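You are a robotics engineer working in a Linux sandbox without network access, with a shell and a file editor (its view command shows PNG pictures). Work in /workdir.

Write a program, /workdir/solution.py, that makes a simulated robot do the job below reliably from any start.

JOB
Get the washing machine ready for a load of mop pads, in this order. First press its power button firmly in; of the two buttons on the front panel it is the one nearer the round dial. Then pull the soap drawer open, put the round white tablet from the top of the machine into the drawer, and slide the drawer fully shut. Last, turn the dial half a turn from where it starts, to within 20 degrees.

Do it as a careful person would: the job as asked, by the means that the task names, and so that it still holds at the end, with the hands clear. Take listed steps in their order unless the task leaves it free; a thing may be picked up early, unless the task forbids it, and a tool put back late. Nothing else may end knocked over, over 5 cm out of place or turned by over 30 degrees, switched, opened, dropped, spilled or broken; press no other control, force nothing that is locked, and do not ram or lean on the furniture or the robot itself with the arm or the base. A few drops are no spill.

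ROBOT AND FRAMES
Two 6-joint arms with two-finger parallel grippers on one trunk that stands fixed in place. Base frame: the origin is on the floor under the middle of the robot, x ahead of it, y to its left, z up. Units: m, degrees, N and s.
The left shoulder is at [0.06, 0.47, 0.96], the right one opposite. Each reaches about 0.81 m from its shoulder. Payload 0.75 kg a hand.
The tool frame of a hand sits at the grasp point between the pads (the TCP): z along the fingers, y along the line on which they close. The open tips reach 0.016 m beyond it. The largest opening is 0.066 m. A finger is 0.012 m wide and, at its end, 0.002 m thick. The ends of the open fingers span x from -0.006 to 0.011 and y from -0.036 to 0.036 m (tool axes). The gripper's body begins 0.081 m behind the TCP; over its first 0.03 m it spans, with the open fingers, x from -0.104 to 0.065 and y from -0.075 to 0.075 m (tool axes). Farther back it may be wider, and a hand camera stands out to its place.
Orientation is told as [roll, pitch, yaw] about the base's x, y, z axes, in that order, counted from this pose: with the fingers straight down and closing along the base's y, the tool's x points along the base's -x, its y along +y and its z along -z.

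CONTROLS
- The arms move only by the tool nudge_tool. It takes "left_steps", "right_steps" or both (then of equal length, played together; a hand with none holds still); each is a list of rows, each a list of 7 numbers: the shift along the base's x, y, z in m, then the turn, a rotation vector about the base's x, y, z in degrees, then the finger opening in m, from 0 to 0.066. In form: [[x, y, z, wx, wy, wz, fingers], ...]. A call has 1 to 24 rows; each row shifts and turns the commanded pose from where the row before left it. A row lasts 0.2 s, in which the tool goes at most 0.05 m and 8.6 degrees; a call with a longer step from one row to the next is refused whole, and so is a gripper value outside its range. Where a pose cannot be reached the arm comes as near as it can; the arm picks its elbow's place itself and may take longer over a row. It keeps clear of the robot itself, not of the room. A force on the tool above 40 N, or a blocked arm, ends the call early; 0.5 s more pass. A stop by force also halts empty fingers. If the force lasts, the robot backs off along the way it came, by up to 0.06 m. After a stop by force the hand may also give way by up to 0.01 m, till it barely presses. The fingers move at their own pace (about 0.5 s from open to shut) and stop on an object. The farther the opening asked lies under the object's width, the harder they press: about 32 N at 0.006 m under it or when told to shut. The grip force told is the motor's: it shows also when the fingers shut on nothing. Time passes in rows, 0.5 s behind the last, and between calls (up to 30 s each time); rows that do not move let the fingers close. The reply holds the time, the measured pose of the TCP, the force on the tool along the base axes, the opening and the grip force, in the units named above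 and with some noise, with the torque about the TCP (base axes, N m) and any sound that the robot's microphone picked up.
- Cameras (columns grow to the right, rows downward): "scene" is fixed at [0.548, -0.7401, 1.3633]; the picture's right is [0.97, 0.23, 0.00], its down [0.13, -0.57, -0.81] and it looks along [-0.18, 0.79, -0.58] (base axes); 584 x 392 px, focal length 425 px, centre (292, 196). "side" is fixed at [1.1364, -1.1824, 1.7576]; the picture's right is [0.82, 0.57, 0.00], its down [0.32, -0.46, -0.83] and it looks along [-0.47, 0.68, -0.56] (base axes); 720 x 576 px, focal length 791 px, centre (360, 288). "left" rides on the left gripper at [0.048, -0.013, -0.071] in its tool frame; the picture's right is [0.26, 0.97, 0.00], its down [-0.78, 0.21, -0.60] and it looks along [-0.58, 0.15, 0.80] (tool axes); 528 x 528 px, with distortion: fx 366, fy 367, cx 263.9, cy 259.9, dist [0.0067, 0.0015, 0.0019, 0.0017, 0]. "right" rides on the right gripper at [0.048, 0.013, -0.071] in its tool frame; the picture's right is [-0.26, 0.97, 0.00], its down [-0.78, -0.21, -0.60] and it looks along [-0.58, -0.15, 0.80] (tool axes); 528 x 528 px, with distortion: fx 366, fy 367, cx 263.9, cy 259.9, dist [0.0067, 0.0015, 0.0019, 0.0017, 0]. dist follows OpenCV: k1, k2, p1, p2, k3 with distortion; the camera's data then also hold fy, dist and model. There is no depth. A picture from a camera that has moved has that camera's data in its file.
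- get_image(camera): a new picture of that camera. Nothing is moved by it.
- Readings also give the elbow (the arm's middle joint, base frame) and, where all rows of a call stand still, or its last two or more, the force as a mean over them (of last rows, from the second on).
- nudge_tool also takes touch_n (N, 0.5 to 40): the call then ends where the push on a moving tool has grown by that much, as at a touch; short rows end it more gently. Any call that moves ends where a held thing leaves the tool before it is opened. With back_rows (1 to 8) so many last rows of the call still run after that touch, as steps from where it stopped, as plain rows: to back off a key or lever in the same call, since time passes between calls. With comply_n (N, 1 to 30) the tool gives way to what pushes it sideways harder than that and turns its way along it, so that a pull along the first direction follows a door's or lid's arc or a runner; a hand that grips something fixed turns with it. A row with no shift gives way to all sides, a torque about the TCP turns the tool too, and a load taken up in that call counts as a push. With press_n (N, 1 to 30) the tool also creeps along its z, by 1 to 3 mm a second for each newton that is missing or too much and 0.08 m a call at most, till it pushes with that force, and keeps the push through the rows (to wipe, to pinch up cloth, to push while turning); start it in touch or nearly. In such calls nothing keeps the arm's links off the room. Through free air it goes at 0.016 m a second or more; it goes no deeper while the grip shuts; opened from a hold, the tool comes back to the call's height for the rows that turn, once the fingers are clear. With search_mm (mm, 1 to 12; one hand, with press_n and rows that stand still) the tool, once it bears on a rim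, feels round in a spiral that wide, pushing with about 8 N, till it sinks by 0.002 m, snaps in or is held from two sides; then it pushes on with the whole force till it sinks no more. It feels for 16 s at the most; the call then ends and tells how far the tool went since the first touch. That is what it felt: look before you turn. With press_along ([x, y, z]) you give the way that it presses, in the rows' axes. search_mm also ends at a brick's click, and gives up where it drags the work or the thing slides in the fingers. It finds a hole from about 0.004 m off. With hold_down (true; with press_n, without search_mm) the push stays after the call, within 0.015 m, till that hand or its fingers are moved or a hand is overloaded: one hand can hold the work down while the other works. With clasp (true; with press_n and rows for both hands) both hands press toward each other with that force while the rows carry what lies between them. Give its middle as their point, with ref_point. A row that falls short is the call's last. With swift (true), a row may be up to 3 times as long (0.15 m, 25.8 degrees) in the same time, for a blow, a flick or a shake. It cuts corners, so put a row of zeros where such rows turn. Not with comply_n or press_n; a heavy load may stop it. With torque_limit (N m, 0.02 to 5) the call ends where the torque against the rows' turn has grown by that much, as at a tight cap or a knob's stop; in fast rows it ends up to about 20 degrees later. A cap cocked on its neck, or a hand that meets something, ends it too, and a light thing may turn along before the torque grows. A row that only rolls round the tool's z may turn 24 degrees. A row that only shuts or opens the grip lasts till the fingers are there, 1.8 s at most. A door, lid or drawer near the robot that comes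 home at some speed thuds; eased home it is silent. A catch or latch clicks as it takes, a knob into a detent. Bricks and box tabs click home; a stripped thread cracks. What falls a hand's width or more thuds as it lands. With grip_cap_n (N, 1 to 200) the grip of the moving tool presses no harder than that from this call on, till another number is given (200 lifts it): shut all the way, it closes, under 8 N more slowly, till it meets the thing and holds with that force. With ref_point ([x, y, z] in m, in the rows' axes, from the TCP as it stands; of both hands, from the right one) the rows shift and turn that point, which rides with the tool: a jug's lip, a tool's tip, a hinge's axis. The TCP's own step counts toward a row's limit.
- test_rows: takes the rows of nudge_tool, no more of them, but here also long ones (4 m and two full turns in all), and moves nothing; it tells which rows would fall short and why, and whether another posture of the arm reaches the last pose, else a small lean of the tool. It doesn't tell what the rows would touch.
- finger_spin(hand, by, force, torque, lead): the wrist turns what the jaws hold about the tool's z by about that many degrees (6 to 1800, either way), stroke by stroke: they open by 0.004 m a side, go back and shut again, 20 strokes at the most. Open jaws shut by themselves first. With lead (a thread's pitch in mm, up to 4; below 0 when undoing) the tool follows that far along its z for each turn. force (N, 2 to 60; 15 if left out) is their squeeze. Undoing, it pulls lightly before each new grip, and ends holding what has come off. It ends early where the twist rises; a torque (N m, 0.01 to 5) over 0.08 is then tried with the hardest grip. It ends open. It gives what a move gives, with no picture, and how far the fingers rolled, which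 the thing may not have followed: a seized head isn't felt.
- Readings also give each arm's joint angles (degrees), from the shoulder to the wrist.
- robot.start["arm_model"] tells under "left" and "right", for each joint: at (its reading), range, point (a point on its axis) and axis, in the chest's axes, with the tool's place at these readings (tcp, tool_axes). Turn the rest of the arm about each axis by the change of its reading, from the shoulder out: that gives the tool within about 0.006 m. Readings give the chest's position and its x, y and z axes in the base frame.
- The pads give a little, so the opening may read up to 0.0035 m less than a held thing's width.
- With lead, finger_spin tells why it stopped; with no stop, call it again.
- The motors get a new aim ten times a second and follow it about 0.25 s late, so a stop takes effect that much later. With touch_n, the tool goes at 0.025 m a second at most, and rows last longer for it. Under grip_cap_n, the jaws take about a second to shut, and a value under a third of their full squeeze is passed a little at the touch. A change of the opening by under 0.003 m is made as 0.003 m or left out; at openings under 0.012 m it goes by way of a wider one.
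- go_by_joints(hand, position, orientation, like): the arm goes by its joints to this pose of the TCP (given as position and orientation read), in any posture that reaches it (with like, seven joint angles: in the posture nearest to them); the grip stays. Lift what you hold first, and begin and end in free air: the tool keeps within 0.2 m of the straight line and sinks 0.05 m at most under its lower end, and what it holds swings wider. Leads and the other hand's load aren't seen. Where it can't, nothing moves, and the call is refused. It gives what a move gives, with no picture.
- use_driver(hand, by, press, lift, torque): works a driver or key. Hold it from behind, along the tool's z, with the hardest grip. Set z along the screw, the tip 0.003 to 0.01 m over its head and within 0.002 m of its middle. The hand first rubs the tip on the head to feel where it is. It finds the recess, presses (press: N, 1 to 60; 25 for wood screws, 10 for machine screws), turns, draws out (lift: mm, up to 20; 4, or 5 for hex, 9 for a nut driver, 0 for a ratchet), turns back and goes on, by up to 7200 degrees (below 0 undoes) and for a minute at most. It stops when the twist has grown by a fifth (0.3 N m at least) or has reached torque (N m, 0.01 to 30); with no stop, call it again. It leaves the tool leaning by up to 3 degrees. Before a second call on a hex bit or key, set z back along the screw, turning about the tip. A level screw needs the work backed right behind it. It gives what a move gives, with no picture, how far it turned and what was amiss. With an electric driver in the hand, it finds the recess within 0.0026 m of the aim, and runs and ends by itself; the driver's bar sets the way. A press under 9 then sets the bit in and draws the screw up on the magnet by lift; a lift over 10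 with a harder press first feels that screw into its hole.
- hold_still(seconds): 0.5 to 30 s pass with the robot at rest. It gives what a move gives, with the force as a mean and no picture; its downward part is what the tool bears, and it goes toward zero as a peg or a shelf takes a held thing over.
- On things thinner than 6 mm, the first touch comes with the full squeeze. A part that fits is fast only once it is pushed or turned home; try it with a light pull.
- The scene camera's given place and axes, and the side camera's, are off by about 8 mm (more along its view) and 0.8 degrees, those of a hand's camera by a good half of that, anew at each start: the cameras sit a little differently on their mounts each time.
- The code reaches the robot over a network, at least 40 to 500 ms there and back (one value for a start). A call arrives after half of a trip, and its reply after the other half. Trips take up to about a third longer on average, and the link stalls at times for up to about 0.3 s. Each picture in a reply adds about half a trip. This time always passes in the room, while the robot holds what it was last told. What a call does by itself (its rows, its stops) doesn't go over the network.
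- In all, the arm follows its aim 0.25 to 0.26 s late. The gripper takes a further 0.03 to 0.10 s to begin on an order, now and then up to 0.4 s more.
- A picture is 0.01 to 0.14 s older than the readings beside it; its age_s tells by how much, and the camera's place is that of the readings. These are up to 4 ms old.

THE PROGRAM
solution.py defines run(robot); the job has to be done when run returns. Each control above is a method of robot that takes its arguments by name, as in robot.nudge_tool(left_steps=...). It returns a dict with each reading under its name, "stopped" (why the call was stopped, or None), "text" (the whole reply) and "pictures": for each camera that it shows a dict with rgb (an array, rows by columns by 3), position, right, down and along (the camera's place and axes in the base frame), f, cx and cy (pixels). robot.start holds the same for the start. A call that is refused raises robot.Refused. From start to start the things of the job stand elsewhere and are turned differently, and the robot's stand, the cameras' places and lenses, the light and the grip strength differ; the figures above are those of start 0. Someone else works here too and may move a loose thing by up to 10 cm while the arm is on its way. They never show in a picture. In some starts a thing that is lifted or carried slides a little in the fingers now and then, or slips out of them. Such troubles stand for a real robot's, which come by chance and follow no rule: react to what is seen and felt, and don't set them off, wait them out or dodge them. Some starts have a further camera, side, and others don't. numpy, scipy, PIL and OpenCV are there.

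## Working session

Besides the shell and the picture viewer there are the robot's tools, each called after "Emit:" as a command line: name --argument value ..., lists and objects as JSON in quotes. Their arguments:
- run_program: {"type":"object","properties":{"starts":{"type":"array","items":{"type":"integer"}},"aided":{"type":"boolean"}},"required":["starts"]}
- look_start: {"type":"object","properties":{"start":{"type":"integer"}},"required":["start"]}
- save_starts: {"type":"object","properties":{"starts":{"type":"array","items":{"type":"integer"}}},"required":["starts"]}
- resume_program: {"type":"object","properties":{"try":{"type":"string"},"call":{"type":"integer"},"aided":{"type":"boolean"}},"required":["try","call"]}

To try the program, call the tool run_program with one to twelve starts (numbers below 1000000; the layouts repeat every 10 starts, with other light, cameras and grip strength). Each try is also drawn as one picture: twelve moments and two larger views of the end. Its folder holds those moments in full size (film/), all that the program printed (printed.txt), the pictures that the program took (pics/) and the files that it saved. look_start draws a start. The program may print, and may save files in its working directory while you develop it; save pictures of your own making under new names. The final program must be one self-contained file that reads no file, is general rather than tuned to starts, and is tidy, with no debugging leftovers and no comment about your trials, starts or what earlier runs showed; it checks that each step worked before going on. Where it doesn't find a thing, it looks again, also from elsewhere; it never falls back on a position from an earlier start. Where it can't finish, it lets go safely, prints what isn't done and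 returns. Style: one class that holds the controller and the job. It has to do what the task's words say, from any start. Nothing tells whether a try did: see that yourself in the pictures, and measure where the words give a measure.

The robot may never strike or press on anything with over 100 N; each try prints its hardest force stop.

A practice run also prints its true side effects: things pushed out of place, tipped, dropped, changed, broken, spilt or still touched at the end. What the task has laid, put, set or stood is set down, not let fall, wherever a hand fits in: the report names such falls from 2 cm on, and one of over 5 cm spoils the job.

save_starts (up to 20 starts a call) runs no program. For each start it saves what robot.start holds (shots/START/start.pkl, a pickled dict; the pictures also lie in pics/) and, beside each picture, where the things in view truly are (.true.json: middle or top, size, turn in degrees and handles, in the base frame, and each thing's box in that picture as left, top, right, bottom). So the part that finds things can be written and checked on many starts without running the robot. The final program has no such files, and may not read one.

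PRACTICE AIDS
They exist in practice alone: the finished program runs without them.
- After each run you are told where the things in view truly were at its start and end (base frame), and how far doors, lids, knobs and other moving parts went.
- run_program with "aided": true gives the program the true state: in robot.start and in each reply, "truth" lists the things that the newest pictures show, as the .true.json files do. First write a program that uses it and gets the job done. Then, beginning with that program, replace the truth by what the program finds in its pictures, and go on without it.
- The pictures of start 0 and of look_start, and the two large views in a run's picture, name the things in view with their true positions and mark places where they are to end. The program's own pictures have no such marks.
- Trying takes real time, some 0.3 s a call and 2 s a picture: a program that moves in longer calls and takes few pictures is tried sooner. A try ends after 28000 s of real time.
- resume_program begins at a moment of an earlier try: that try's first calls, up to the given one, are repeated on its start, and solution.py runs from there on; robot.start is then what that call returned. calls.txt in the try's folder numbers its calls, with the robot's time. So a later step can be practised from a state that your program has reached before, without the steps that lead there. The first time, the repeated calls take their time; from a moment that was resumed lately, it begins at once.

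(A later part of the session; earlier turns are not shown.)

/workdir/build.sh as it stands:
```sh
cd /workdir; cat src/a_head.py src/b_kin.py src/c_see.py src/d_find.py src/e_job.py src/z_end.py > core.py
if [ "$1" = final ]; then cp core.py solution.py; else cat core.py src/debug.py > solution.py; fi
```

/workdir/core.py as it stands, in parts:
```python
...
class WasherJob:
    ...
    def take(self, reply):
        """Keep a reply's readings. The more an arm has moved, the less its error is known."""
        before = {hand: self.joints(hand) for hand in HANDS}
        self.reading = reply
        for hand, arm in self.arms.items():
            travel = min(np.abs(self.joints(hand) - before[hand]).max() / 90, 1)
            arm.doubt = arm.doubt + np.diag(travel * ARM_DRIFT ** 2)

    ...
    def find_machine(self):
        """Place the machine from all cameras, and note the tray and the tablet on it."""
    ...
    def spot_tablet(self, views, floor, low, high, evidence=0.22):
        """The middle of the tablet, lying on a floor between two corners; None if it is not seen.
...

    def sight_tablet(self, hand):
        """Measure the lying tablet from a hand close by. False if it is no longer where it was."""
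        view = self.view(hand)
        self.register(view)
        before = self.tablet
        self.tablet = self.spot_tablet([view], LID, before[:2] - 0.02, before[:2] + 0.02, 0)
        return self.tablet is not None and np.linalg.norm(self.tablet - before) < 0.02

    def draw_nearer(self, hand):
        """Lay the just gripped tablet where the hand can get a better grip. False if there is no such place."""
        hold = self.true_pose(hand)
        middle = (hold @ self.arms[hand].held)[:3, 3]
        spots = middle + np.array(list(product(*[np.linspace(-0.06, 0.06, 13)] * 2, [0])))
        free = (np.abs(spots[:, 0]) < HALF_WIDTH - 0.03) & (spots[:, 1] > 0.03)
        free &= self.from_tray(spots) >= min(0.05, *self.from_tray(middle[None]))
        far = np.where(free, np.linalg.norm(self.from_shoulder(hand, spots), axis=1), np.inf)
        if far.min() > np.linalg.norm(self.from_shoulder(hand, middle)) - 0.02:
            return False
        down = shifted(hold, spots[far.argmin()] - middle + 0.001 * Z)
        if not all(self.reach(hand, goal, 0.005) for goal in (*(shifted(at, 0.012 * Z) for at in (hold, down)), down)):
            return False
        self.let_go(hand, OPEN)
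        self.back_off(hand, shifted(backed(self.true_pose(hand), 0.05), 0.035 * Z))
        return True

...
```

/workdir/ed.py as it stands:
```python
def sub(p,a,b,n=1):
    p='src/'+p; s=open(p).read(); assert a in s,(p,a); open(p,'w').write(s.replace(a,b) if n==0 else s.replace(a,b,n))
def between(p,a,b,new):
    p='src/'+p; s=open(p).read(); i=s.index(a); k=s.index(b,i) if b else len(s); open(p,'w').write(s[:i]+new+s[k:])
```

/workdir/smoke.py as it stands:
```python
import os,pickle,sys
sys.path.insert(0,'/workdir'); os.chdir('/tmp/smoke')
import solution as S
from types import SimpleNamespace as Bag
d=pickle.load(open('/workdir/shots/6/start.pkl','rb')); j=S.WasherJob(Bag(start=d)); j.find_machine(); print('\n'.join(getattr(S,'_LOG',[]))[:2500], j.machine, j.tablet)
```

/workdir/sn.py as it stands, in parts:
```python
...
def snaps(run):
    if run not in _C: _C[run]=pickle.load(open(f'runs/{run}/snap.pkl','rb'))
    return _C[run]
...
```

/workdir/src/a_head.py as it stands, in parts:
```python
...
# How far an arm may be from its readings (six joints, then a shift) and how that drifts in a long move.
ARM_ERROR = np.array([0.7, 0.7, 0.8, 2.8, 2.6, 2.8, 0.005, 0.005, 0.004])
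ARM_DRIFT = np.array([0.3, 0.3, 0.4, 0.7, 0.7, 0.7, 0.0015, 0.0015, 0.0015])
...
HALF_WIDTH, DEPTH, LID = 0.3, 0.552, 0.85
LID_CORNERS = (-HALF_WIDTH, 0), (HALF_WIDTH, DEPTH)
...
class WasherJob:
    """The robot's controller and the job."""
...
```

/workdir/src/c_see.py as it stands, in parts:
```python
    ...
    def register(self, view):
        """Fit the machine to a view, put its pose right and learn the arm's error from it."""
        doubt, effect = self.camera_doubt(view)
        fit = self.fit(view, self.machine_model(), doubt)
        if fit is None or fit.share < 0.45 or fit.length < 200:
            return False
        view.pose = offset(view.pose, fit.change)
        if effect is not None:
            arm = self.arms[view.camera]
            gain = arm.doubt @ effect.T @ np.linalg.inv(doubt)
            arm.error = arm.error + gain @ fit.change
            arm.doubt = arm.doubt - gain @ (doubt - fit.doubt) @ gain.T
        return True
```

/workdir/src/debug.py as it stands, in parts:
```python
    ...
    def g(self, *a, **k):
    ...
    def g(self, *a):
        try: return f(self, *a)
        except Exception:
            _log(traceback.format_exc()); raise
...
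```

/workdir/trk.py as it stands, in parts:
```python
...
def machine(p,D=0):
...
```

```bash
cd /workdir && cp core.py core_old.py && python - <<'EOF'
from ed import *
sub('a_head.py','2.8, 2.6, 2.8, 0.005, 0.005, 0.004])','2.8, 2.6, 2.8, 0.008, 0.008, 0.005])')
sub('c_see.py','''            arm.doubt = arm.doubt - gain @ (doubt - fit.doubt) @ gain.T
''','''            trust = np.clip(4 * (fit.share - 0.6), 0, 1)  # a poor fit may be a wrong one
            arm.doubt = (trust * (arm.doubt - gain @ (doubt - fit.doubt) @ gain.T)
                         + (1 - trust) * np.diag(ARM_ERROR ** 2))
''')
between('e_job.py','    def sight_tablet','    def draw_nearer','''    def sight_tablet(self, hand):
        """Measure the lying tablet from a hand close by. False if it is no longer where it was.

        At its old place a faint sighting will do, as the hand's shadow may fall on it.
        """
        view, before = self.view(hand), self.tablet
        self.register(view)
        self.tablet = self.spot_tablet([view], LID, *LID_CORNERS)
        if self.tablet is None:
            self.tablet = self.spot_tablet([view], LID, before[:2] - 0.02, before[:2] + 0.02, 0)
        return self.tablet is not None and np.linalg.norm(self.tablet - before) < 0.02

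''')
EOF
sh build.sh; cat > t_replay.py <<'EOF'
import re, glob, sn, pickle, sys, cv2, numpy as np, importlib
from types import SimpleNamespace as Bag
from multiprocessing import Pool
def pic(s):
    p=dict(s['picture']); p['rgb']=cv2.imdecode(np.frombuffer(p['rgb'],np.uint8),1); return p
def one(a):
    run,mod=a; S=importlib.import_module(mod); ss=sn.snaps(run); out=[]
    rd=dict(ss[0]['reading']); rd['pictures']={s['camera']:pic(s) for s in ss[:4]}
    j=S.WasherJob(Bag(start=rd)); j.find_machine()
    f0=j.fit
    def fit(v,*a):
        v.fit=f0(v,*a); return v.fit
    j.fit=fit
    for n,s in enumerate(ss):
        if n<4 or s['camera'] not in S.HANDS: continue
        j.take(s['reading']); j.drawer=s['state']['drawer']
        for h in S.HANDS: j.arms[h].held=s['state']['arms'][h].held
        v=j.view(s['camera'],pic(s)); ok=j.register(v)
        if v.fit: out.append((n,ok,v.fit.share,v.fit.length,np.linalg.norm(v.fit.change[3:])*1000,np.linalg.norm(v.fit.change[:3])))
    sn._C.clear()
    return run,mod,j.machine[:2,3],out,{h:j.arms[h].error for h in S.HANDS}
runs=sorted(f.split('/')[1] for r in sys.argv[1:] for f in glob.glob('runs/%s_*/snap.pkl'%r))
res=Pool(2).map(one,[(r,m) for r in runs for m in ('core_old','core')],1)
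pickle.dump(res,open('/tmp/replay.pkl','wb'))
for a,b in zip(res[::2],res[1::2]):
    def d(r):
        o=np.array(r[3]); g=o[(o[:,1]>0)]; s=g[g[:,3]>900]
        return '%s ok %d/%d share %.3f strong-view change max %.1f mm (view %d) %.1f deg; any %.1f mm %.1f deg'%(r[2].round(3),len(g),len(o),o[:,2].mean(),s[:,4].max(),s[s[:,4].argmax(),0],s[:,5].max(),g[:,4].max(),g[:,5].max())
    print(a[0][4:],'\n   old',d(a),'\n   new',d(b))
EOF
export OMP_NUM_THREADS=1; time python t_replay.py 026 015
```

```text
start40 
   old [ 0.576 -0.137] ok 18/18 share 0.792 strong-view change max 8.5 mm (view 19) 1.9 deg; any 8.5 mm 1.9 deg 
   new [ 0.579 -0.137] ok 18/18 share 0.822 strong-view change max 17.7 mm (view 19) 1.7 deg; any 17.7 mm 1.7 deg
start41 
   old [ 0.577 -0.12 ] ok 18/18 share 0.724 strong-view change max 14.1 mm (view 4) 2.1 deg; any 14.1 mm 2.1 deg 
   new [ 0.577 -0.122] ok 18/18 share 0.736 strong-view change max 12.0 mm (view 4) 1.8 deg; any 13.0 mm 1.8 deg
start42 
   old [ 0.605 -0.091] ok 9/9 share 0.772 strong-view change max 4.1 mm (view 4) 0.8 deg; any 4.1 mm 0.8 deg 
   new [ 0.607 -0.093] ok 9/9 share 0.779 strong-view change max 4.4 mm (view 6) 1.0 deg; any 4.4 mm 1.0 deg
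start43 
   old [ 0.568 -0.117] ok 22/22 share 0.776 strong-view change max 16.1 mm (view 4) 4.6 deg; any 16.1 mm 4.6 deg 
   new [ 0.564 -0.109] ok 22/22 share 0.774 strong-view change max 11.1 mm (view 4) 2.6 deg; any 11.1 mm 2.6 deg
start44 
   old [ 0.575 -0.128] ok 18/18 share 0.718 strong-view change max 17.9 mm (view 6) 3.3 deg; any 17.9 mm 3.3 deg 
   new [ 0.575 -0.128] ok 18/18 share 0.729 strong-view change max 16.5 mm (view 6) 3.2 deg; any 16.5 mm 3.2 deg
start45 
   old [ 0.604 -0.083] ok 18/18 share 0.792 strong-view change max 15.0 mm (view 14) 2.3 deg; any 15.0 mm 2.3 deg 
   new [ 0.609 -0.092] ok 18/18 share 0.817 strong-view change max 21.8 mm (view 4) 2.7 deg; any 21.8 mm 2.7 deg
start46 
   old [ 0.577 -0.136] ok 18/19 share 0.755 strong-view change max 16.9 mm (view 15) 2.8 deg; any 16.9 mm 2.8 deg 
   new [ 0.577 -0.136] ok 19/19 share 0.785 strong-view change max 15.5 mm (view 4) 3.2 deg; any 15.5 mm 3.2 deg
start47 
   old [ 0.577 -0.129] ok 18/18 share 0.777 strong-view change max 17.6 mm (view 6) 3.4 deg; any 17.6 mm 3.4 deg 
   new [ 0.576 -0.127] ok 18/18 share 0.820 strong-view change max 23.7 mm (view 19) 3.4 deg; any 23.7 mm 3.4 deg
start48 
   old [ 0.664 -0.041] ok 14/14 share 0.816 strong-view change max 9.5 mm (view 4) 1.2 deg; any 9.5 mm 1.3 deg 
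   new [ 0.665 -0.041] ok 14/14 share 0.821 strong-view change max 9.2 mm (view 4) 1.1 deg; any 9.2 mm 1.2 deg
start49 
   old [ 0.568 -0.116] ok 18/18 share 0.745 strong-view change max 13.5 mm (view 14) 4.0 deg; any 13.5 mm 4.0 deg 
   new [ 0.57  -0.116] ok 18/18 share 0.804 strong-view change max 16.7 mm (view 5) 3.7 deg; any 16.7 mm 3.7 deg
start58 
   old [ 0.66  -0.046] ok 37/39 share 0.832 strong-view change max 7.6 mm (view 4) 1.3 deg; any 7.6 mm 1.7 deg 
   new [ 0.659 -0.047] ok 37/39 share 0.837 strong-view change max 9.8 mm (view 26) 1.6 deg; any 9.8 mm 1.6 deg
start68 
   old [ 0.664 -0.043] ok 41/42 share 0.786 strong-view change max 5.8 mm (view 28) 1.5 deg; any 6.1 mm 1.5 deg 
   new [ 0.664 -0.044] ok 41/42 share 0.791 strong-view change max 6.6 mm (view 28) 1.5 deg; any 7.0 mm 1.5 deg
start100 
   old [ 0.574 -0.134] ok 19/19 share 0.922 strong-view change max 6.4 mm (view 4) 1.0 deg; any 6.4 mm 1.0 deg 
   new [ 0.574 -0.134] ok 19/19 share 0.927 strong-view change max 6.3 mm (view 14) 1.0 deg; any 6.7 mm 1.0 deg
start101 
   old [ 0.574 -0.126] ok 19/19 share 0.879 strong-view change max 4.2 mm (view 24) 1.2 deg; any 4.2 mm 1.2 deg 
   new [ 0.574 -0.126] ok 19/19 share 0.877 strong-view change max 4.6 mm (view 9) 1.5 deg; any 6.0 mm 1.5 deg
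start102 
   old [ 0.61 -0.09] ok 19/19 share 0.927 strong-view change max 4.9 mm (view 19) 1.4 deg; any 4.9 mm 1.4 deg 
   new [ 0.61  -0.088] ok 19/19 share 0.928 strong-view change max 6.4 mm (view 21) 1.3 deg; any 6.4 mm 1.3 deg
start103 
   old [ 0.566 -0.124] ok 19/19 share 0.913 strong-view change max 6.7 mm (view 21) 1.5 deg; any 6.7 mm 1.5 deg 
   new [ 0.565 -0.125] ok 19/19 share 0.915 strong-view change max 6.4 mm (view 21) 1.5 deg; any 6.4 mm 1.5 deg
start104 
   old [ 0.573 -0.126] ok 19/19 share 0.892 strong-view change max 9.3 mm (view 4) 1.6 deg; any 9.3 mm 1.6 deg 
   new [ 0.574 -0.128] ok 19/19 share 0.893 strong-view change max 8.5 mm (view 4) 1.4 deg; any 8.5 mm 1.4 deg
start105 
   old [ 0.605 -0.091] ok 19/19 share 0.905 strong-view change max 6.1 mm (view 16) 1.4 deg; any 6.1 mm 1.4 deg 
   new [ 0.605 -0.092] ok 19/19 share 0.897 strong-view change max 5.5 mm (view 7) 1.4 deg; any 5.5 mm 1.4 deg
start106 
   old [ 0.572 -0.13 ] ok 45/59 share 0.796 strong-view change max 18.9 mm (view 82) 2.1 deg; any 18.9 mm 2.1 deg 
   new [ 0.574 -0.13 ] ok 51/59 share 0.849 strong-view change max 32.5 mm (view 82) 1.6 deg; any 32.5 mm 2.1 deg
start107 
   old [ 0.58  -0.133] ok 19/19 share 0.930 strong-view change max 7.0 mm (view 21) 1.3 deg; any 7.0 mm 1.3 deg 
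   new [ 0.579 -0.131] ok 19/19 share 0.930 strong-view change max 6.9 mm (view 21) 1.2 deg; any 6.9 mm 1.2 deg
start108 
   old [ 0.66  -0.049] ok 47/47 share 0.957 strong-view change max 6.1 mm (view 23) 1.3 deg; any 6.1 mm 1.3 deg 
   new [ 0.66 -0.05] ok 47/47 share 0.952 strong-view change max 6.8 mm (view 4) 1.2 deg; any 6.8 mm 1.2 deg
start109 
   old [ 0.571 -0.128] ok 19/19 share 0.917 strong-view change max 5.9 mm (view 7) 1.1 deg; any 5.9 mm 1.1 deg 
   new [ 0.57  -0.126] ok 19/19 share 0.916 strong-view change max 5.9 mm (view 7) 1.0 deg; any 5.9 mm 1.0 deg
start62 
   old [ 0.61  -0.087] ok 19/19 share 0.920 strong-view change max 4.4 mm (view 21) 1.0 deg; any 4.7 mm 1.0 deg 
   new [ 0.611 -0.087] ok 19/19 share 0.919 strong-view change max 4.4 mm (view 21) 1.0 deg; any 4.4 mm 1.0 deg
start66 
   old [ 0.57  -0.129] ok 20/23 share 0.835 strong-view change max 20.1 mm (view 22) 2.0 deg; any 20.1 mm 2.0 deg 
   new [ 0.576 -0.125] ok 19/23 share 0.862 strong-view change max 7.1 mm (view 22) 1.2 deg; any 7.1 mm 1.2 deg
real	7m17.529s
user	13m47.543s
sys	0m22.915s
```

```bash
cd /workdir && sed -i "s/rd\['pictures'\]={s\['camera'\]:pic(s) for s in ss\[:4\]}/k=4 if ss[3]['camera']=='side' else 3; rd['pictures']={s['camera']:pic(s) for s in ss[:k]}/; s/if n<4 or/if n<k or/" t_replay.py && export OMP_NUM_THREADS=1; time python t_replay.py 015 025
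```

```text
start40 
   old [ 0.573 -0.134] ok 19/19 share 0.917 strong-view change max 6.3 mm (view 14) 1.4 deg; any 6.3 mm 1.4 deg 
   new [ 0.573 -0.135] ok 19/19 share 0.918 strong-view change max 7.3 mm (view 14) 1.4 deg; any 7.3 mm 1.4 deg
start41 
   old [ 0.576 -0.124] ok 19/19 share 0.907 strong-view change max 5.1 mm (view 3) 0.9 deg; any 5.1 mm 1.0 deg 
   new [ 0.578 -0.123] ok 19/19 share 0.898 strong-view change max 4.6 mm (view 3) 0.9 deg; any 4.6 mm 1.4 deg
start42 
   old [ 0.612 -0.092] ok 10/10 share 0.911 strong-view change max 4.8 mm (view 8) 0.7 deg; any 4.8 mm 0.7 deg 
   new [ 0.611 -0.094] ok 10/10 share 0.911 strong-view change max 4.9 mm (view 3) 0.8 deg; any 4.9 mm 0.8 deg
start43 
   old [ 0.574 -0.124] ok 23/23 share 0.908 strong-view change max 6.5 mm (view 3) 1.1 deg; any 6.5 mm 1.1 deg 
   new [ 0.572 -0.121] ok 23/23 share 0.907 strong-view change max 8.6 mm (view 19) 1.1 deg; any 8.6 mm 1.1 deg
start44 
   old [ 0.575 -0.129] ok 19/19 share 0.899 strong-view change max 7.7 mm (view 6) 1.3 deg; any 7.7 mm 1.3 deg 
   new [ 0.574 -0.13 ] ok 19/19 share 0.898 strong-view change max 7.6 mm (view 6) 1.5 deg; any 7.6 mm 1.5 deg
start45 
   old [ 0.609 -0.097] ok 19/19 share 0.892 strong-view change max 5.9 mm (view 6) 1.1 deg; any 5.9 mm 1.1 deg 
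   new [ 0.608 -0.097] ok 19/19 share 0.895 strong-view change max 5.8 mm (view 6) 1.1 deg; any 10.6 mm 1.2 deg
start46 
   old [ 0.573 -0.133] ok 19/20 share 0.880 strong-view change max 18.2 mm (view 15) 1.8 deg; any 18.2 mm 1.8 deg 
   new [ 0.569 -0.133] ok 20/20 share 0.904 strong-view change max 19.9 mm (view 15) 3.3 deg; any 19.9 mm 3.3 deg
start47 
   old [ 0.577 -0.133] ok 19/19 share 0.914 strong-view change max 7.1 mm (view 6) 1.6 deg; any 7.1 mm 1.6 deg 
   new [ 0.576 -0.132] ok 19/19 share 0.924 strong-view change max 8.7 mm (view 19) 1.0 deg; any 8.7 mm 1.0 deg
start48 
   old [ 0.665 -0.041] ok 15/15 share 0.925 strong-view change max 6.2 mm (view 7) 1.1 deg; any 6.4 mm 1.3 deg 
   new [ 0.666 -0.041] ok 15/15 share 0.922 strong-view change max 6.2 mm (view 7) 1.1 deg; any 6.2 mm 1.2 deg
start49 
   old [ 0.573 -0.128] ok 19/19 share 0.919 strong-view change max 6.2 mm (view 3) 1.5 deg; any 6.2 mm 1.5 deg 
   new [ 0.57  -0.124] ok 19/19 share 0.922 strong-view change max 6.4 mm (view 3) 1.5 deg; any 6.4 mm 1.5 deg
start58 
   old [ 0.661 -0.044] ok 38/40 share 0.943 strong-view change max 5.6 mm (view 7) 1.4 deg; any 5.6 mm 1.4 deg 
   new [ 0.66  -0.044] ok 38/40 share 0.947 strong-view change max 7.3 mm (view 6) 1.5 deg; any 7.3 mm 1.5 deg
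start68 
   old [ 0.66  -0.042] ok 42/43 share 0.921 strong-view change max 5.6 mm (view 7) 1.6 deg; any 5.6 mm 1.6 deg 
   new [ 0.66  -0.043] ok 42/43 share 0.923 strong-view change max 5.6 mm (view 7) 1.5 deg; any 5.6 mm 1.5 deg
start60 
   old [ 0.571 -0.127] ok 19/19 share 0.937 strong-view change max 5.3 mm (view 7) 1.2 deg; any 5.3 mm 1.2 deg 
   new [ 0.57  -0.125] ok 19/19 share 0.938 strong-view change max 5.8 mm (view 14) 1.2 deg; any 5.8 mm 1.2 deg
start61 
   old [ 0.577 -0.126] ok 19/19 share 0.897 strong-view change max 6.0 mm (view 4) 1.1 deg; any 6.0 mm 1.2 deg 
   new [ 0.576 -0.127] ok 19/19 share 0.899 strong-view change max 6.0 mm (view 4) 1.5 deg; any 6.0 mm 1.5 deg
start62 
   old [ 0.61  -0.087] ok 46/46 share 0.872 strong-view change max 4.0 mm (view 4) 1.0 deg; any 4.7 mm 1.0 deg 
   new [ 0.611 -0.087] ok 46/46 share 0.870 strong-view change max 3.4 mm (view 7) 0.9 deg; any 3.4 mm 0.9 deg
start63 
   old [ 0.573 -0.128] ok 19/19 share 0.914 strong-view change max 7.5 mm (view 4) 1.8 deg; any 7.5 mm 1.8 deg 
   new [ 0.573 -0.127] ok 19/19 share 0.914 strong-view change max 7.8 mm (view 4) 1.8 deg; any 7.8 mm 1.8 deg
start64 
   old [ 0.574 -0.124] ok 19/19 share 0.893 strong-view change max 9.5 mm (view 4) 1.6 deg; any 9.5 mm 1.6 deg 
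   new [ 0.573 -0.123] ok 19/19 share 0.894 strong-view change max 7.9 mm (view 4) 1.4 deg; any 7.9 mm 1.4 deg
start65 
   old [ 0.608 -0.093] ok 21/21 share 0.927 strong-view change max 7.2 mm (view 18) 1.4 deg; any 7.2 mm 1.4 deg 
   new [ 0.609 -0.093] ok 21/21 share 0.926 strong-view change max 5.3 mm (view 23) 1.3 deg; any 5.3 mm 1.3 deg
start66 
   old [ 0.57  -0.129] ok 24/26 share 0.837 strong-view change max 19.5 mm (view 24) 1.9 deg; any 19.5 mm 1.9 deg 
   new [ 0.571 -0.13 ] ok 25/26 share 0.883 strong-view change max 8.6 mm (view 24) 1.8 deg; any 16.9 mm 2.3 deg
start67 
   old [ 0.577 -0.135] ok 21/21 share 0.934 strong-view change max 6.4 mm (view 16) 0.8 deg; any 6.4 mm 0.8 deg 
   new [ 0.575 -0.134] ok 21/21 share 0.935 strong-view change max 7.2 mm (view 16) 0.9 deg; any 7.2 mm 0.9 deg
start69 
   old [ 0.57  -0.132] ok 19/19 share 0.951 strong-view change max 5.0 mm (view 7) 1.0 deg; any 5.0 mm 1.0 deg 
   new [ 0.571 -0.132] ok 19/19 share 0.952 strong-view change max 4.8 mm (view 7) 1.0 deg; any 7.1 mm 1.0 deg
start72 
   old [ 0.603 -0.088] ok 23/23 share 0.911 strong-view change max 6.4 mm (view 4) 0.8 deg; any 6.7 mm 1.7 deg 
   new [ 0.602 -0.088] ok 23/23 share 0.912 strong-view change max 6.3 mm (view 27) 0.8 deg; any 10.2 mm 2.0 deg
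start88 
   old [ 0.665 -0.044] ok 37/37 share 0.949 strong-view change max 5.7 mm (view 23) 1.1 deg; any 5.7 mm 1.1 deg 
   new [ 0.666 -0.045] ok 37/37 share 0.950 strong-view change max 5.8 mm (view 23) 1.0 deg; any 5.8 mm 1.0 deg
start98 
   old [ 0.663 -0.046] ok 37/37 share 0.931 strong-view change max 9.4 mm (view 9) 1.3 deg; any 9.4 mm 1.3 deg 
   new [ 0.662 -0.048] ok 37/37 share 0.932 strong-view change max 11.0 mm (view 9) 1.4 deg; any 11.0 mm 1.4 deg
real	7m23.553s
user	14m11.105s
sys	0m22.418s
```

```bash
cd /workdir && export OMP_NUM_THREADS=1 && sh build.sh && python smoke.py | tail -5 | cut -c1-200 && python dry.py 10 0.08 3 | tail -3 | cut -c1-200; grep -n "_NOSIDE =" solution.py
```

```text
    register(view3) -> True share 0.95 len 653 ch [-0.2  0.2 -0.4] [-1.7 -2.1 -2.2]
    spot_tablet((view0,view1,view2,view3), 0.8500, (-0.3000,0), (0.3000,0.5520)) -> [-0.14   0.354  0.859] side 1.31 [-140.1  339.3  858.8]; left 1.19 [-140.   353.7  859.5]; scene 1.06 [-136.3  338. 
 [-0.711  0.703  0.    -0.134]
 [ 0.     0.     1.     0.   ]
 [ 0.     0.     0.     1.   ]] [-0.14   0.354  0.859]
[  0.669  -0.045 -89.665] tab[0.243 0.022] seed 8: ok strokes 9 calls 144 route 0.6s vias 3 cpu 21 ['handover']
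[  0.578  -0.132 -45.834] tab[-0.194  0.095] seed 9: ok strokes 1 calls 62 route 1.0s vias 3 cpu 2 
10 of 10
1713:_NOSIDE = False
```

Emit:
run_program --starts '[110,111,112,113,114,115,116,117,118,119,126,128]'

```text
start 110: the program ran to its end; ended at 221 s after 133 calls; force stops 0; side effects: none; picture: runs/027_start110/film.png
truly, at the start (base frame, m): washing machine power button middle [0.681, -0.238, 0.76], slid to -0.0 (shut 0.0, open 0.002); washing machine soap drawer middle [0.503, 0.058, 0.77], slid to 0.0 (shut 0.0, open 0.2); laundry tablet middle [0.506, 0.107, 0.86], turned 102.0 degrees; washing machine program dial middle [0.566, -0.134, 0.776], turned to -0.0 degrees (shut 0.0, open 315.0)
truly, at the end (base frame, m): washing machine power button middle [0.681, -0.238, 0.76], slid to -0.0 (shut 0.0, open 0.002); washing machine soap drawer middle [0.503, 0.058, 0.77], slid to -0.0 (shut 0.0, open 0.2); laundry tablet middle [0.482, 0.096, 0.751], turned 151.0 degrees; washing machine program dial middle [0.566, -0.134, 0.776], turned to 179.4 degrees (shut 0.0, open 315.0)
truly, parts that move: washing machine power button slides from 0 (shut) to 2 (open) mm: -0 at the start, -0 to 2 on the way, -0 at the end; washing machine soap drawer slides from 0 (shut) to 200 (open) mm: 0 at the start, 0 to 187.6 on the way, -0 at the end; washing machine program dial turns from 0 (shut) to 315 (open) degrees: -0 at the start, -0 to 179.4 on the way, 179.4 at the end; washing machine start button slides from 0 (shut) to 2 (open) mm: -0 at the start, -0 to -0 on the way, -0 at the end; washing machine door turns from 0 (shut) to 130 (open) degrees: 0 at the start, 0 to 0 on the way, 0 at the end
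Done: press the power button.
Done: open the soap drawer.
Done: put the tablet into the drawer.
Done: shut the drawer.
Done: turn the dial half a turn.
calls 133 views 25 clock 221 cpu 23

start 111: the program ran to its end; ended at 201 s after 137 calls; force stops 0; side effects: none; picture: runs/027_start111/film.png
truly, at the start (base frame, m): washing machine power button middle [0.681, -0.238, 0.76], slid to -0.0 (shut 0.0, open 0.002); washing machine soap drawer middle [0.503, 0.059, 0.77], slid to 0.0 (shut 0.0, open 0.2); laundry tablet middle [0.707, -0.187, 0.86], turned 64.0 degrees; washing machine program dial middle [0.566, -0.134, 0.776], turned to -0.0 degrees (shut 0.0, open 315.0)
truly, at the end (base frame, m): washing machine power button middle [0.681, -0.238, 0.76], slid to -0.0 (shut 0.0, open 0.002); washing machine soap drawer middle [0.503, 0.059, 0.77], slid to -0.0 (shut 0.0, open 0.2); laundry tablet middle [0.483, 0.099, 0.751], turned -6.0 degrees; washing machine program dial middle [0.566, -0.134, 0.776], turned to 179.3 degrees (shut 0.0, open 315.0)
truly, parts that move: washing machine power button slides from 0 (shut) to 2 (open) mm: -0 at the start, -0 to 2 on the way, -0 at the end; washing machine soap drawer slides from 0 (shut) to 200 (open) mm: 0 at the start, 0 to 186.6 on the way, -0 at the end; washing machine program dial turns from 0 (shut) to 315 (open) degrees: -0 at the start, -0 to 179.3 on the way, 179.3 at the end; washing machine start button slides from 0 (shut) to 2 (open) mm: -0 at the start, -0 to -0 on the way, -0 at the end; washing machine door turns from 0 (shut) to 130 (open) degrees: 0 at the start, 0 to 0 on the way, 0 at the end
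Done: press the power button.
Done: open the soap drawer.
Done: put the tablet into the drawer.
Done: shut the drawer.
Done: turn the dial half a turn.
calls 137 views 25 clock 201 cpu 25

start 112: the program ran to its end; ended at 196 s after 128 calls; force stops 0; side effects: none; picture: runs/027_start112/film.png
truly, at the start (base frame, m): washing machine power button middle [0.717, -0.202, 0.76], slid to -0.0 (shut 0.0, open 0.002); washing machine soap drawer middle [0.539, 0.094, 0.77], slid to 0.0 (shut 0.0, open 0.2); laundry tablet middle [0.668, -0.115, 0.86], turned 176.0 degrees; washing machine program dial middle [0.601, -0.099, 0.776], turned to -0.0 degrees (shut 0.0, open 315.0)
truly, at the end (base frame, m): washing machine power button middle [0.717, -0.202, 0.76], slid to -0.0 (shut 0.0, open 0.002); washing machine soap drawer middle [0.539, 0.094, 0.77], slid to -0.0 (shut 0.0, open 0.2); laundry tablet middle [0.521, 0.135, 0.751], turned -70.0 degrees; washing machine program dial middle [0.601, -0.099, 0.776], turned to 180.1 degrees (shut 0.0, open 315.0)
truly, parts that move: washing machine power button slides from 0 (shut) to 2 (open) mm: -0 at the start, -0 to 2 on the way, -0 at the end; washing machine soap drawer slides from 0 (shut) to 200 (open) mm: 0 at the start, 0 to 187 on the way, -0 at the end; washing machine program dial turns from 0 (shut) to 315 (open) degrees: -0 at the start, -0 to 180.1 on the way, 180.1 at the end; washing machine start button slides from 0 (shut) to 2 (open) mm: -0 at the start, -0 to -0 on the way, -0 at the end; washing machine door turns from 0 (shut) to 130 (open) degrees: 0 at the start, 0 to 0 on the way, 0 at the end
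Done: press the power button.
Done: open the soap drawer.
Done: put the tablet into the drawer.
Done: shut the drawer.
Done: turn the dial half a turn.
calls 128 views 25 clock 196 cpu 25

start 113: the program ran to its end; ended at 212 s after 139 calls; force stops 0; side effects: none; picture: runs/027_start113/film.png
truly, at the start (base frame, m): washing machine power button middle [0.681, -0.238, 0.76], slid to -0.0 (shut 0.0, open 0.002); washing machine soap drawer middle [0.503, 0.058, 0.77], slid to 0.0 (shut 0.0, open 0.2); laundry tablet middle [0.655, -0.152, 0.86], turned -57.0 degrees; washing machine program dial middle [0.566, -0.134, 0.776], turned to -0.0 degrees (shut 0.0, open 315.0)
truly, at the end (base frame, m): washing machine power button middle [0.681, -0.238, 0.76], slid to -0.0 (shut 0.0, open 0.002); washing machine soap drawer middle [0.503, 0.058, 0.77], slid to -0.0 (shut 0.0, open 0.2); laundry tablet middle [0.484, 0.101, 0.751], turned -105.0 degrees; washing machine program dial middle [0.566, -0.134, 0.776], turned to 179.4 degrees (shut 0.0, open 315.0)
truly, parts that move: washing machine power button slides from 0 (shut) to 2 (open) mm: -0 at the start, -0 to 2 on the way, -0 at the end; washing machine soap drawer slides from 0 (shut) to 200 (open) mm: 0 at the start, 0 to 188.6 on the way, -0 at the end; washing machine program dial turns from 0 (shut) to 315 (open) degrees: -0 at the start, -0 to 179.4 on the way, 179.4 at the end; washing machine start button slides from 0 (shut) to 2 (open) mm: -0 at the start, -0 to -0 on the way, -0 at the end; washing machine door turns from 0 (shut) to 130 (open) degrees: 0 at the start, 0 to 0 on the way, 0 at the end
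Done: press the power button.
Done: open the soap drawer.
Done: put the tablet into the drawer.
Done: shut the drawer.
Done: turn the dial half a turn.
calls 139 views 25 clock 212 cpu 23

start 114: the program ran to its end; ended at 236 s after 144 calls; force stops 0; side effects: none; picture: runs/027_start114/film.png
truly, at the start (base frame, m): washing machine power button middle [0.681, -0.238, 0.76], slid to -0.0 (shut 0.0, open 0.002); washing machine soap drawer middle [0.503, 0.058, 0.77], slid to 0.0 (shut 0.0, open 0.2); laundry tablet middle [0.603, -0.124, 0.86], turned 54.0 degrees; washing machine program dial middle [0.566, -0.134, 0.776], turned to -0.0 degrees (shut 0.0, open 315.0); washing machine start button middle [0.756, -0.312, 0.76], slid to -0.0 (shut 0.0, open 0.002)
truly, at the end (base frame, m): washing machine power button middle [0.681, -0.238, 0.76], slid to -0.0 (shut 0.0, open 0.002); washing machine soap drawer middle [0.503, 0.058, 0.77], slid to -0.0 (shut 0.0, open 0.2); laundry tablet middle [0.485, 0.098, 0.751], turned -5.0 degrees; washing machine program dial middle [0.566, -0.134, 0.776], turned to 179.3 degrees (shut 0.0, open 315.0)
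truly, parts that move: washing machine power button slides from 0 (shut) to 2 (open) mm: -0 at the start, -0 to 2 on the way, -0 at the end; washing machine soap drawer slides from 0 (shut) to 200 (open) mm: 0 at the start, 0 to 186.6 on the way, -0 at the end; washing machine program dial turns from 0 (shut) to 315 (open) degrees: -0 at the start, -0 to 179.3 on the way, 179.3 at the end; washing machine start button slides from 0 (shut) to 2 (open) mm: -0 at the start, -0 to -0 on the way, -0 at the end; washing machine door turns from 0 (shut) to 130 (open) degrees: 0 at the start, 0 to 0 on the way, 0 at the end
Done: press the power button.
Done: open the soap drawer.
Done: put the tablet into the drawer.
Done: shut the drawer.
Done: turn the dial half a turn.
calls 144 views 28 clock 236 cpu 26

start 115: the program ran to its end; ended at 211 s after 136 calls; force stops 1, the hardest at 40 N; side effects: none; picture: runs/027_start115/film.png
truly, at the start (base frame, m): washing machine power button middle [0.717, -0.202, 0.76], slid to -0.0 (shut 0.0, open 0.002); washing machine soap drawer middle [0.539, 0.094, 0.77], slid to 0.0 (shut 0.0, open 0.2); laundry tablet middle [0.612, 0.115, 0.86], turned 121.0 degrees; washing machine program dial middle [0.601, -0.099, 0.776], turned to -0.0 degrees (shut 0.0, open 315.0)
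truly, at the end (base frame, m): washing machine power button middle [0.717, -0.202, 0.76], slid to -0.0 (shut 0.0, open 0.002); washing machine soap drawer middle [0.539, 0.094, 0.77], slid to -0.0 (shut 0.0, open 0.2); laundry tablet middle [0.519, 0.129, 0.751], turned 135.0 degrees; washing machine program dial middle [0.601, -0.099, 0.776], turned to 180.2 degrees (shut 0.0, open 315.0)
truly, parts that move: washing machine power button slides from 0 (shut) to 2 (open) mm: -0 at the start, -0 to 2 on the way, -0 at the end; washing machine soap drawer slides from 0 (shut) to 200 (open) mm: 0 at the start, 0 to 186.8 on the way, -0 at the end; washing machine program dial turns from 0 (shut) to 315 (open) degrees: -0 at the start, -0 to 180.2 on the way, 180.2 at the end; washing machine start button slides from 0 (shut) to 2 (open) mm: -0 at the start, -0 to -0 on the way, -0 at the end; washing machine door turns from 0 (shut) to 130 (open) degrees: 0 at the start, 0 to 0 on the way, 0 at the end
stopped stopped in row 1 (right hand): the force on the tool passed its limit at 40 N (the readings are from #24
Done: press the power button.
Done: open the soap drawer.
Done: put the tablet into the drawer.
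Done: shut the drawer.
Done: turn the dial half a turn.
calls 136 views 25 clock 211 cpu 24

start 116: the program ran to its end; ended at 193 s after 137 calls; force stops 0; side effects: none; picture: runs/027_start116/film.png
truly, at the start (base frame, m): washing machine power button middle [0.681, -0.238, 0.76], slid to -0.0 (shut 0.0, open 0.002); washing machine soap drawer middle [0.503, 0.058, 0.77], slid to 0.0 (shut 0.0, open 0.2); laundry tablet middle [0.719, 0.207, 0.86], turned -167.0 degrees; washing machine program dial middle [0.566, -0.134, 0.776], turned to -0.0 degrees (shut 0.0, open 315.0)
truly, at the end (base frame, m): washing machine power button middle [0.681, -0.238, 0.76], slid to -0.0 (shut 0.0, open 0.002); washing machine soap drawer middle [0.503, 0.058, 0.77], slid to -0.0 (shut 0.0, open 0.2); laundry tablet middle [0.477, 0.103, 0.751], turned -173.0 degrees; washing machine program dial middle [0.566, -0.134, 0.776], turned to 180.1 degrees (shut 0.0, open 315.0)
truly, parts that move: washing machine power button slides from 0 (shut) to 2 (open) mm: -0 at the start, -0 to 2 on the way, -0 at the end; washing machine soap drawer slides from 0 (shut) to 200 (open) mm: 0 at the start, 0 to 187.1 on the way, -0 at the end; washing machine program dial turns from 0 (shut) to 315 (open) degrees: -0 at the start, -0 to 180.1 on the way, 180.1 at the end; washing machine start button slides from 0 (shut) to 2 (open) mm: -0 at the start, -0 to -0 on the way, -0 at the end; washing machine door turns from 0 (shut) to 130 (open) degrees: 0 at the start, 0 to 0 on the way, 0 at the end
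Done: press the power button.
Done: open the soap drawer.
Done: put the tablet into the drawer.
Done: shut the drawer.
Done: turn the dial half a turn.
calls 137 views 26 clock 193 cpu 24

start 117: the program ran to its end; ended at 213 s after 138 calls; force stops 0; side effects: none; picture: runs/027_start117/film.png
truly, at the start (base frame, m): washing machine power button middle [0.681, -0.238, 0.76], slid to -0.0 (shut 0.0, open 0.002); washing machine soap drawer middle [0.503, 0.058, 0.77], slid to 0.0 (shut 0.0, open 0.2); laundry tablet middle [0.441, 0.105, 0.86], turned 170.0 degrees; washing machine program dial middle [0.566, -0.134, 0.776], turned to -0.0 degrees (shut 0.0, open 315.0); tablet tray middle [0.681, 0.026, 0.862], turned -135.0 degrees
truly, at the end (base frame, m): washing machine power button middle [0.681, -0.238, 0.76], slid to -0.0 (shut 0.0, open 0.002); washing machine soap drawer middle [0.503, 0.058, 0.77], slid to -0.0 (shut 0.0, open 0.2); laundry tablet middle [0.481, 0.099, 0.751], turned 69.0 degrees; washing machine program dial middle [0.566, -0.134, 0.776], turned to 179.4 degrees (shut 0.0, open 315.0)
truly, parts that move: washing machine power button slides from 0 (shut) to 2 (open) mm: -0 at the start, -0 to 2 on the way, -0 at the end; washing machine soap drawer slides from 0 (shut) to 200 (open) mm: 0 at the start, 0 to 187.1 on the way, -0 at the end; washing machine program dial turns from 0 (shut) to 315 (open) degrees: -0 at the start, -0 to 179.4 on the way, 179.4 at the end; washing machine start button slides from 0 (shut) to 2 (open) mm: -0 at the start, -0 to -0 on the way, -0 at the end; washing machine door turns from 0 (shut) to 130 (open) degrees: 0 at the start, 0 to 0 on the way, 0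 at the end
Done: press the power button.
Done: open the soap drawer.
Done: put the tablet into the drawer.
Done: shut the drawer.
Done: turn the dial half a turn.
calls 138 views 25 clock 213 cpu 22

start 118: the program ran to its end; ended at 426 s after 263 calls; force stops 0; side effects: none; picture: runs/027_start118/film.png
truly, at the start (base frame, m): washing machine power button middle [0.664, -0.2, 0.76], slid to -0.0 (shut 0.0, open 0.002); washing machine soap drawer middle [0.747, 0.135, 0.77], slid to 0.0 (shut 0.0, open 0.2); laundry tablet middle [0.692, -0.215, 0.86], turned -149.0 degrees; washing machine program dial middle [0.656, -0.045, 0.776], turned to -0.0 degrees (shut 0.0, open 315.0)
truly, at the end (base frame, m): washing machine power button middle [0.664, -0.2, 0.76], slid to -0.0 (shut 0.0, open 0.002); washing machine soap drawer middle [0.747, 0.135, 0.77], slid to -0.0 (shut 0.0, open 0.2); laundry tablet middle [0.763, 0.17, 0.751], turned -46.0 degrees; washing machine program dial middle [0.656, -0.045, 0.776], turned to 180.5 degrees (shut 0.0, open 315.0)
truly, parts that move: washing machine power button slides from 0 (shut) to 2 (open) mm: -0 at the start, -0 to 2 on the way, -0 at the end; washing machine soap drawer slides from 0 (shut) to 200 (open) mm: 0 at the start, 0 to 187.3 on the way, -0 at the end; washing machine program dial turns from 0 (shut) to 315 (open) degrees: -0 at the start, -0 to 180.8 on the way, 180.5 at the end; washing machine start button slides from 0 (shut) to 2 (open) mm: -0 at the start, -0 to -0 on the way, -0 at the end; washing machine door turns from 0 (shut) to 130 (open) degrees: 0 at the start, 0 to 0 on the way, 0 at the end
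Done: press the power button.
Done: open the soap drawer.
Done: put the tablet into the drawer.
Done: shut the drawer.
Done: turn the dial half a turn.
calls 263 views 57 clock 426 cpu 50

start 119: the program ran to its end; ended at 219 s after 145 calls; force stops 0; side effects: none; picture: runs/027_start119/film.png
truly, at the start (base frame, m): washing machine power button middle [0.681, -0.238, 0.76], slid to -0.0 (shut 0.0, open 0.002); washing machine soap drawer middle [0.503, 0.058, 0.77], slid to 0.0 (shut 0.0, open 0.2); laundry tablet middle [0.563, 0.13, 0.86], turned -155.0 degrees; washing machine program dial middle [0.566, -0.134, 0.776], turned to -0.0 degrees (shut 0.0, open 315.0)
truly, at the end (base frame, m): washing machine power button middle [0.681, -0.238, 0.76], slid to -0.0 (shut 0.0, open 0.002); washing machine soap drawer middle [0.503, 0.058, 0.77], slid to -0.0 (shut 0.0, open 0.2); laundry tablet middle [0.483, 0.095, 0.751], turned -167.0 degrees; washing machine program dial middle [0.566, -0.134, 0.776], turned to 179.5 degrees (shut 0.0, open 315.0)
truly, parts that move: washing machine power button slides from 0 (shut) to 2 (open) mm: -0 at the start, -0 to 2 on the way, -0 at the end; washing machine soap drawer slides from 0 (shut) to 200 (open) mm: 0 at the start, 0 to 187.2 on the way, -0 at the end; washing machine program dial turns from 0 (shut) to 315 (open) degrees: -0 at the start, -0 to 179.5 on the way, 179.5 at the end; washing machine start button slides from 0 (shut) to 2 (open) mm: -0 at the start, -0 to -0 on the way, -0 at the end; washing machine door turns from 0 (shut) to 130 (open) degrees: 0 at the start, 0 to 0 on the way, 0 at the end
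Done: press the power button.
Done: open the soap drawer.
Done: put the tablet into the drawer.
Done: shut the drawer.
Done: turn the dial half a turn.
calls 145 views 27 clock 219 cpu 25

start 126: the program ran to its end; ended at 212 s after 136 calls; force stops 0; side effects: none; picture: runs/027_start126/film.png
truly, at the start (base frame, m): washing machine power button middle [0.681, -0.238, 0.76], slid to -0.0 (shut 0.0, open 0.002); washing machine soap drawer middle [0.503, 0.059, 0.77], slid to 0.0 (shut 0.0, open 0.2); laundry tablet middle [0.719, 0.207, 0.86], turned -167.0 degrees; washing machine program dial middle [0.566, -0.134, 0.776], turned to -0.0 degrees (shut 0.0, open 315.0)
truly, at the end (base frame, m): washing machine power button middle [0.681, -0.238, 0.76], slid to -0.0 (shut 0.0, open 0.002); washing machine soap drawer middle [0.503, 0.059, 0.77], slid to -0.0 (shut 0.0, open 0.2); laundry tablet middle [0.475, 0.105, 0.751], turned -170.0 degrees; washing machine program dial middle [0.566, -0.134, 0.776], turned to 180.5 degrees (shut 0.0, open 315.0)
truly, parts that move: washing machine power button slides from 0 (shut) to 2 (open) mm: -0 at the start, -0 to 2 on the way, -0 at the end; washing machine soap drawer slides from 0 (shut) to 200 (open) mm: 0 at the start, 0 to 186.7 on the way, -0 at the end; washing machine program dial turns from 0 (shut) to 315 (open) degrees: -0 at the start, -0 to 181 on the way, 180.5 at the end; washing machine start button slides from 0 (shut) to 2 (open) mm: -0 at the start, -0 to -0 on the way, -0 at the end; washing machine door turns from 0 (shut) to 130 (open) degrees: 0 at the start, 0 to 0 on the way, 0 at the end; washing machine drum turns from 0 (shut) to 120 (open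) degrees: -0 at the start, -0 to -0 on the way, -0 at the end
Done: press the power button.
Done: open the soap drawer.
Done: put the tablet into the drawer.
Done: shut the drawer.
Done: turn the dial half a turn.
calls 136 views 25 clock 211 cpu 23

start 128: the program ran to its end; ended at 312 s after 229 calls; force stops 0; side effects: none; picture: runs/027_start128/film.png
truly, at the start (base frame, m): washing machine soap drawer middle [0.747, 0.136, 0.77], slid to 0.0 (shut 0.0, open 0.2); laundry tablet middle [0.692, -0.215, 0.86], turned -149.0 degrees; washing machine program dial middle [0.656, -0.045, 0.776], turned to -0.0 degrees (shut 0.0, open 315.0)
truly, at the end (base frame, m): washing machine soap drawer middle [0.747, 0.136, 0.77], slid to -0.0 (shut 0.0, open 0.2); laundry tablet middle [0.759, 0.172, 0.751], turned -27.0 degrees; washing machine program dial middle [0.656, -0.045, 0.776], turned to 179.9 degrees (shut 0.0, open 315.0)
truly, parts that move: washing machine soap drawer slides from 0 (shut) to 200 (open) mm: 0 at the start, 0 to 188.4 on the way, -0 at the end; washing machine program dial turns from 0 (shut) to 315 (open) degrees: -0 at the start, -0 to 181.9 on the way, 179.9 at the end; washing machine door turns from 0 (shut) to 130 (open) degrees: 0 at the start, 0 to 0 on the way, 0 at the end; washing machine power button slides from 0 (shut) to 2 (open) mm: -0 at the start, -0 to 2 on the way, -0 at the end; washing machine start button slides from 0 (shut) to 2 (open) mm: -0 at the start, -0 to -0 on the way, -0 at the end
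Done: press the power button.
Done: open the soap drawer.
Done: put the tablet into the drawer.
Done: shut the drawer.
Done: turn the dial half a turn.
calls 229 views 47 clock 312 cpu 44
```

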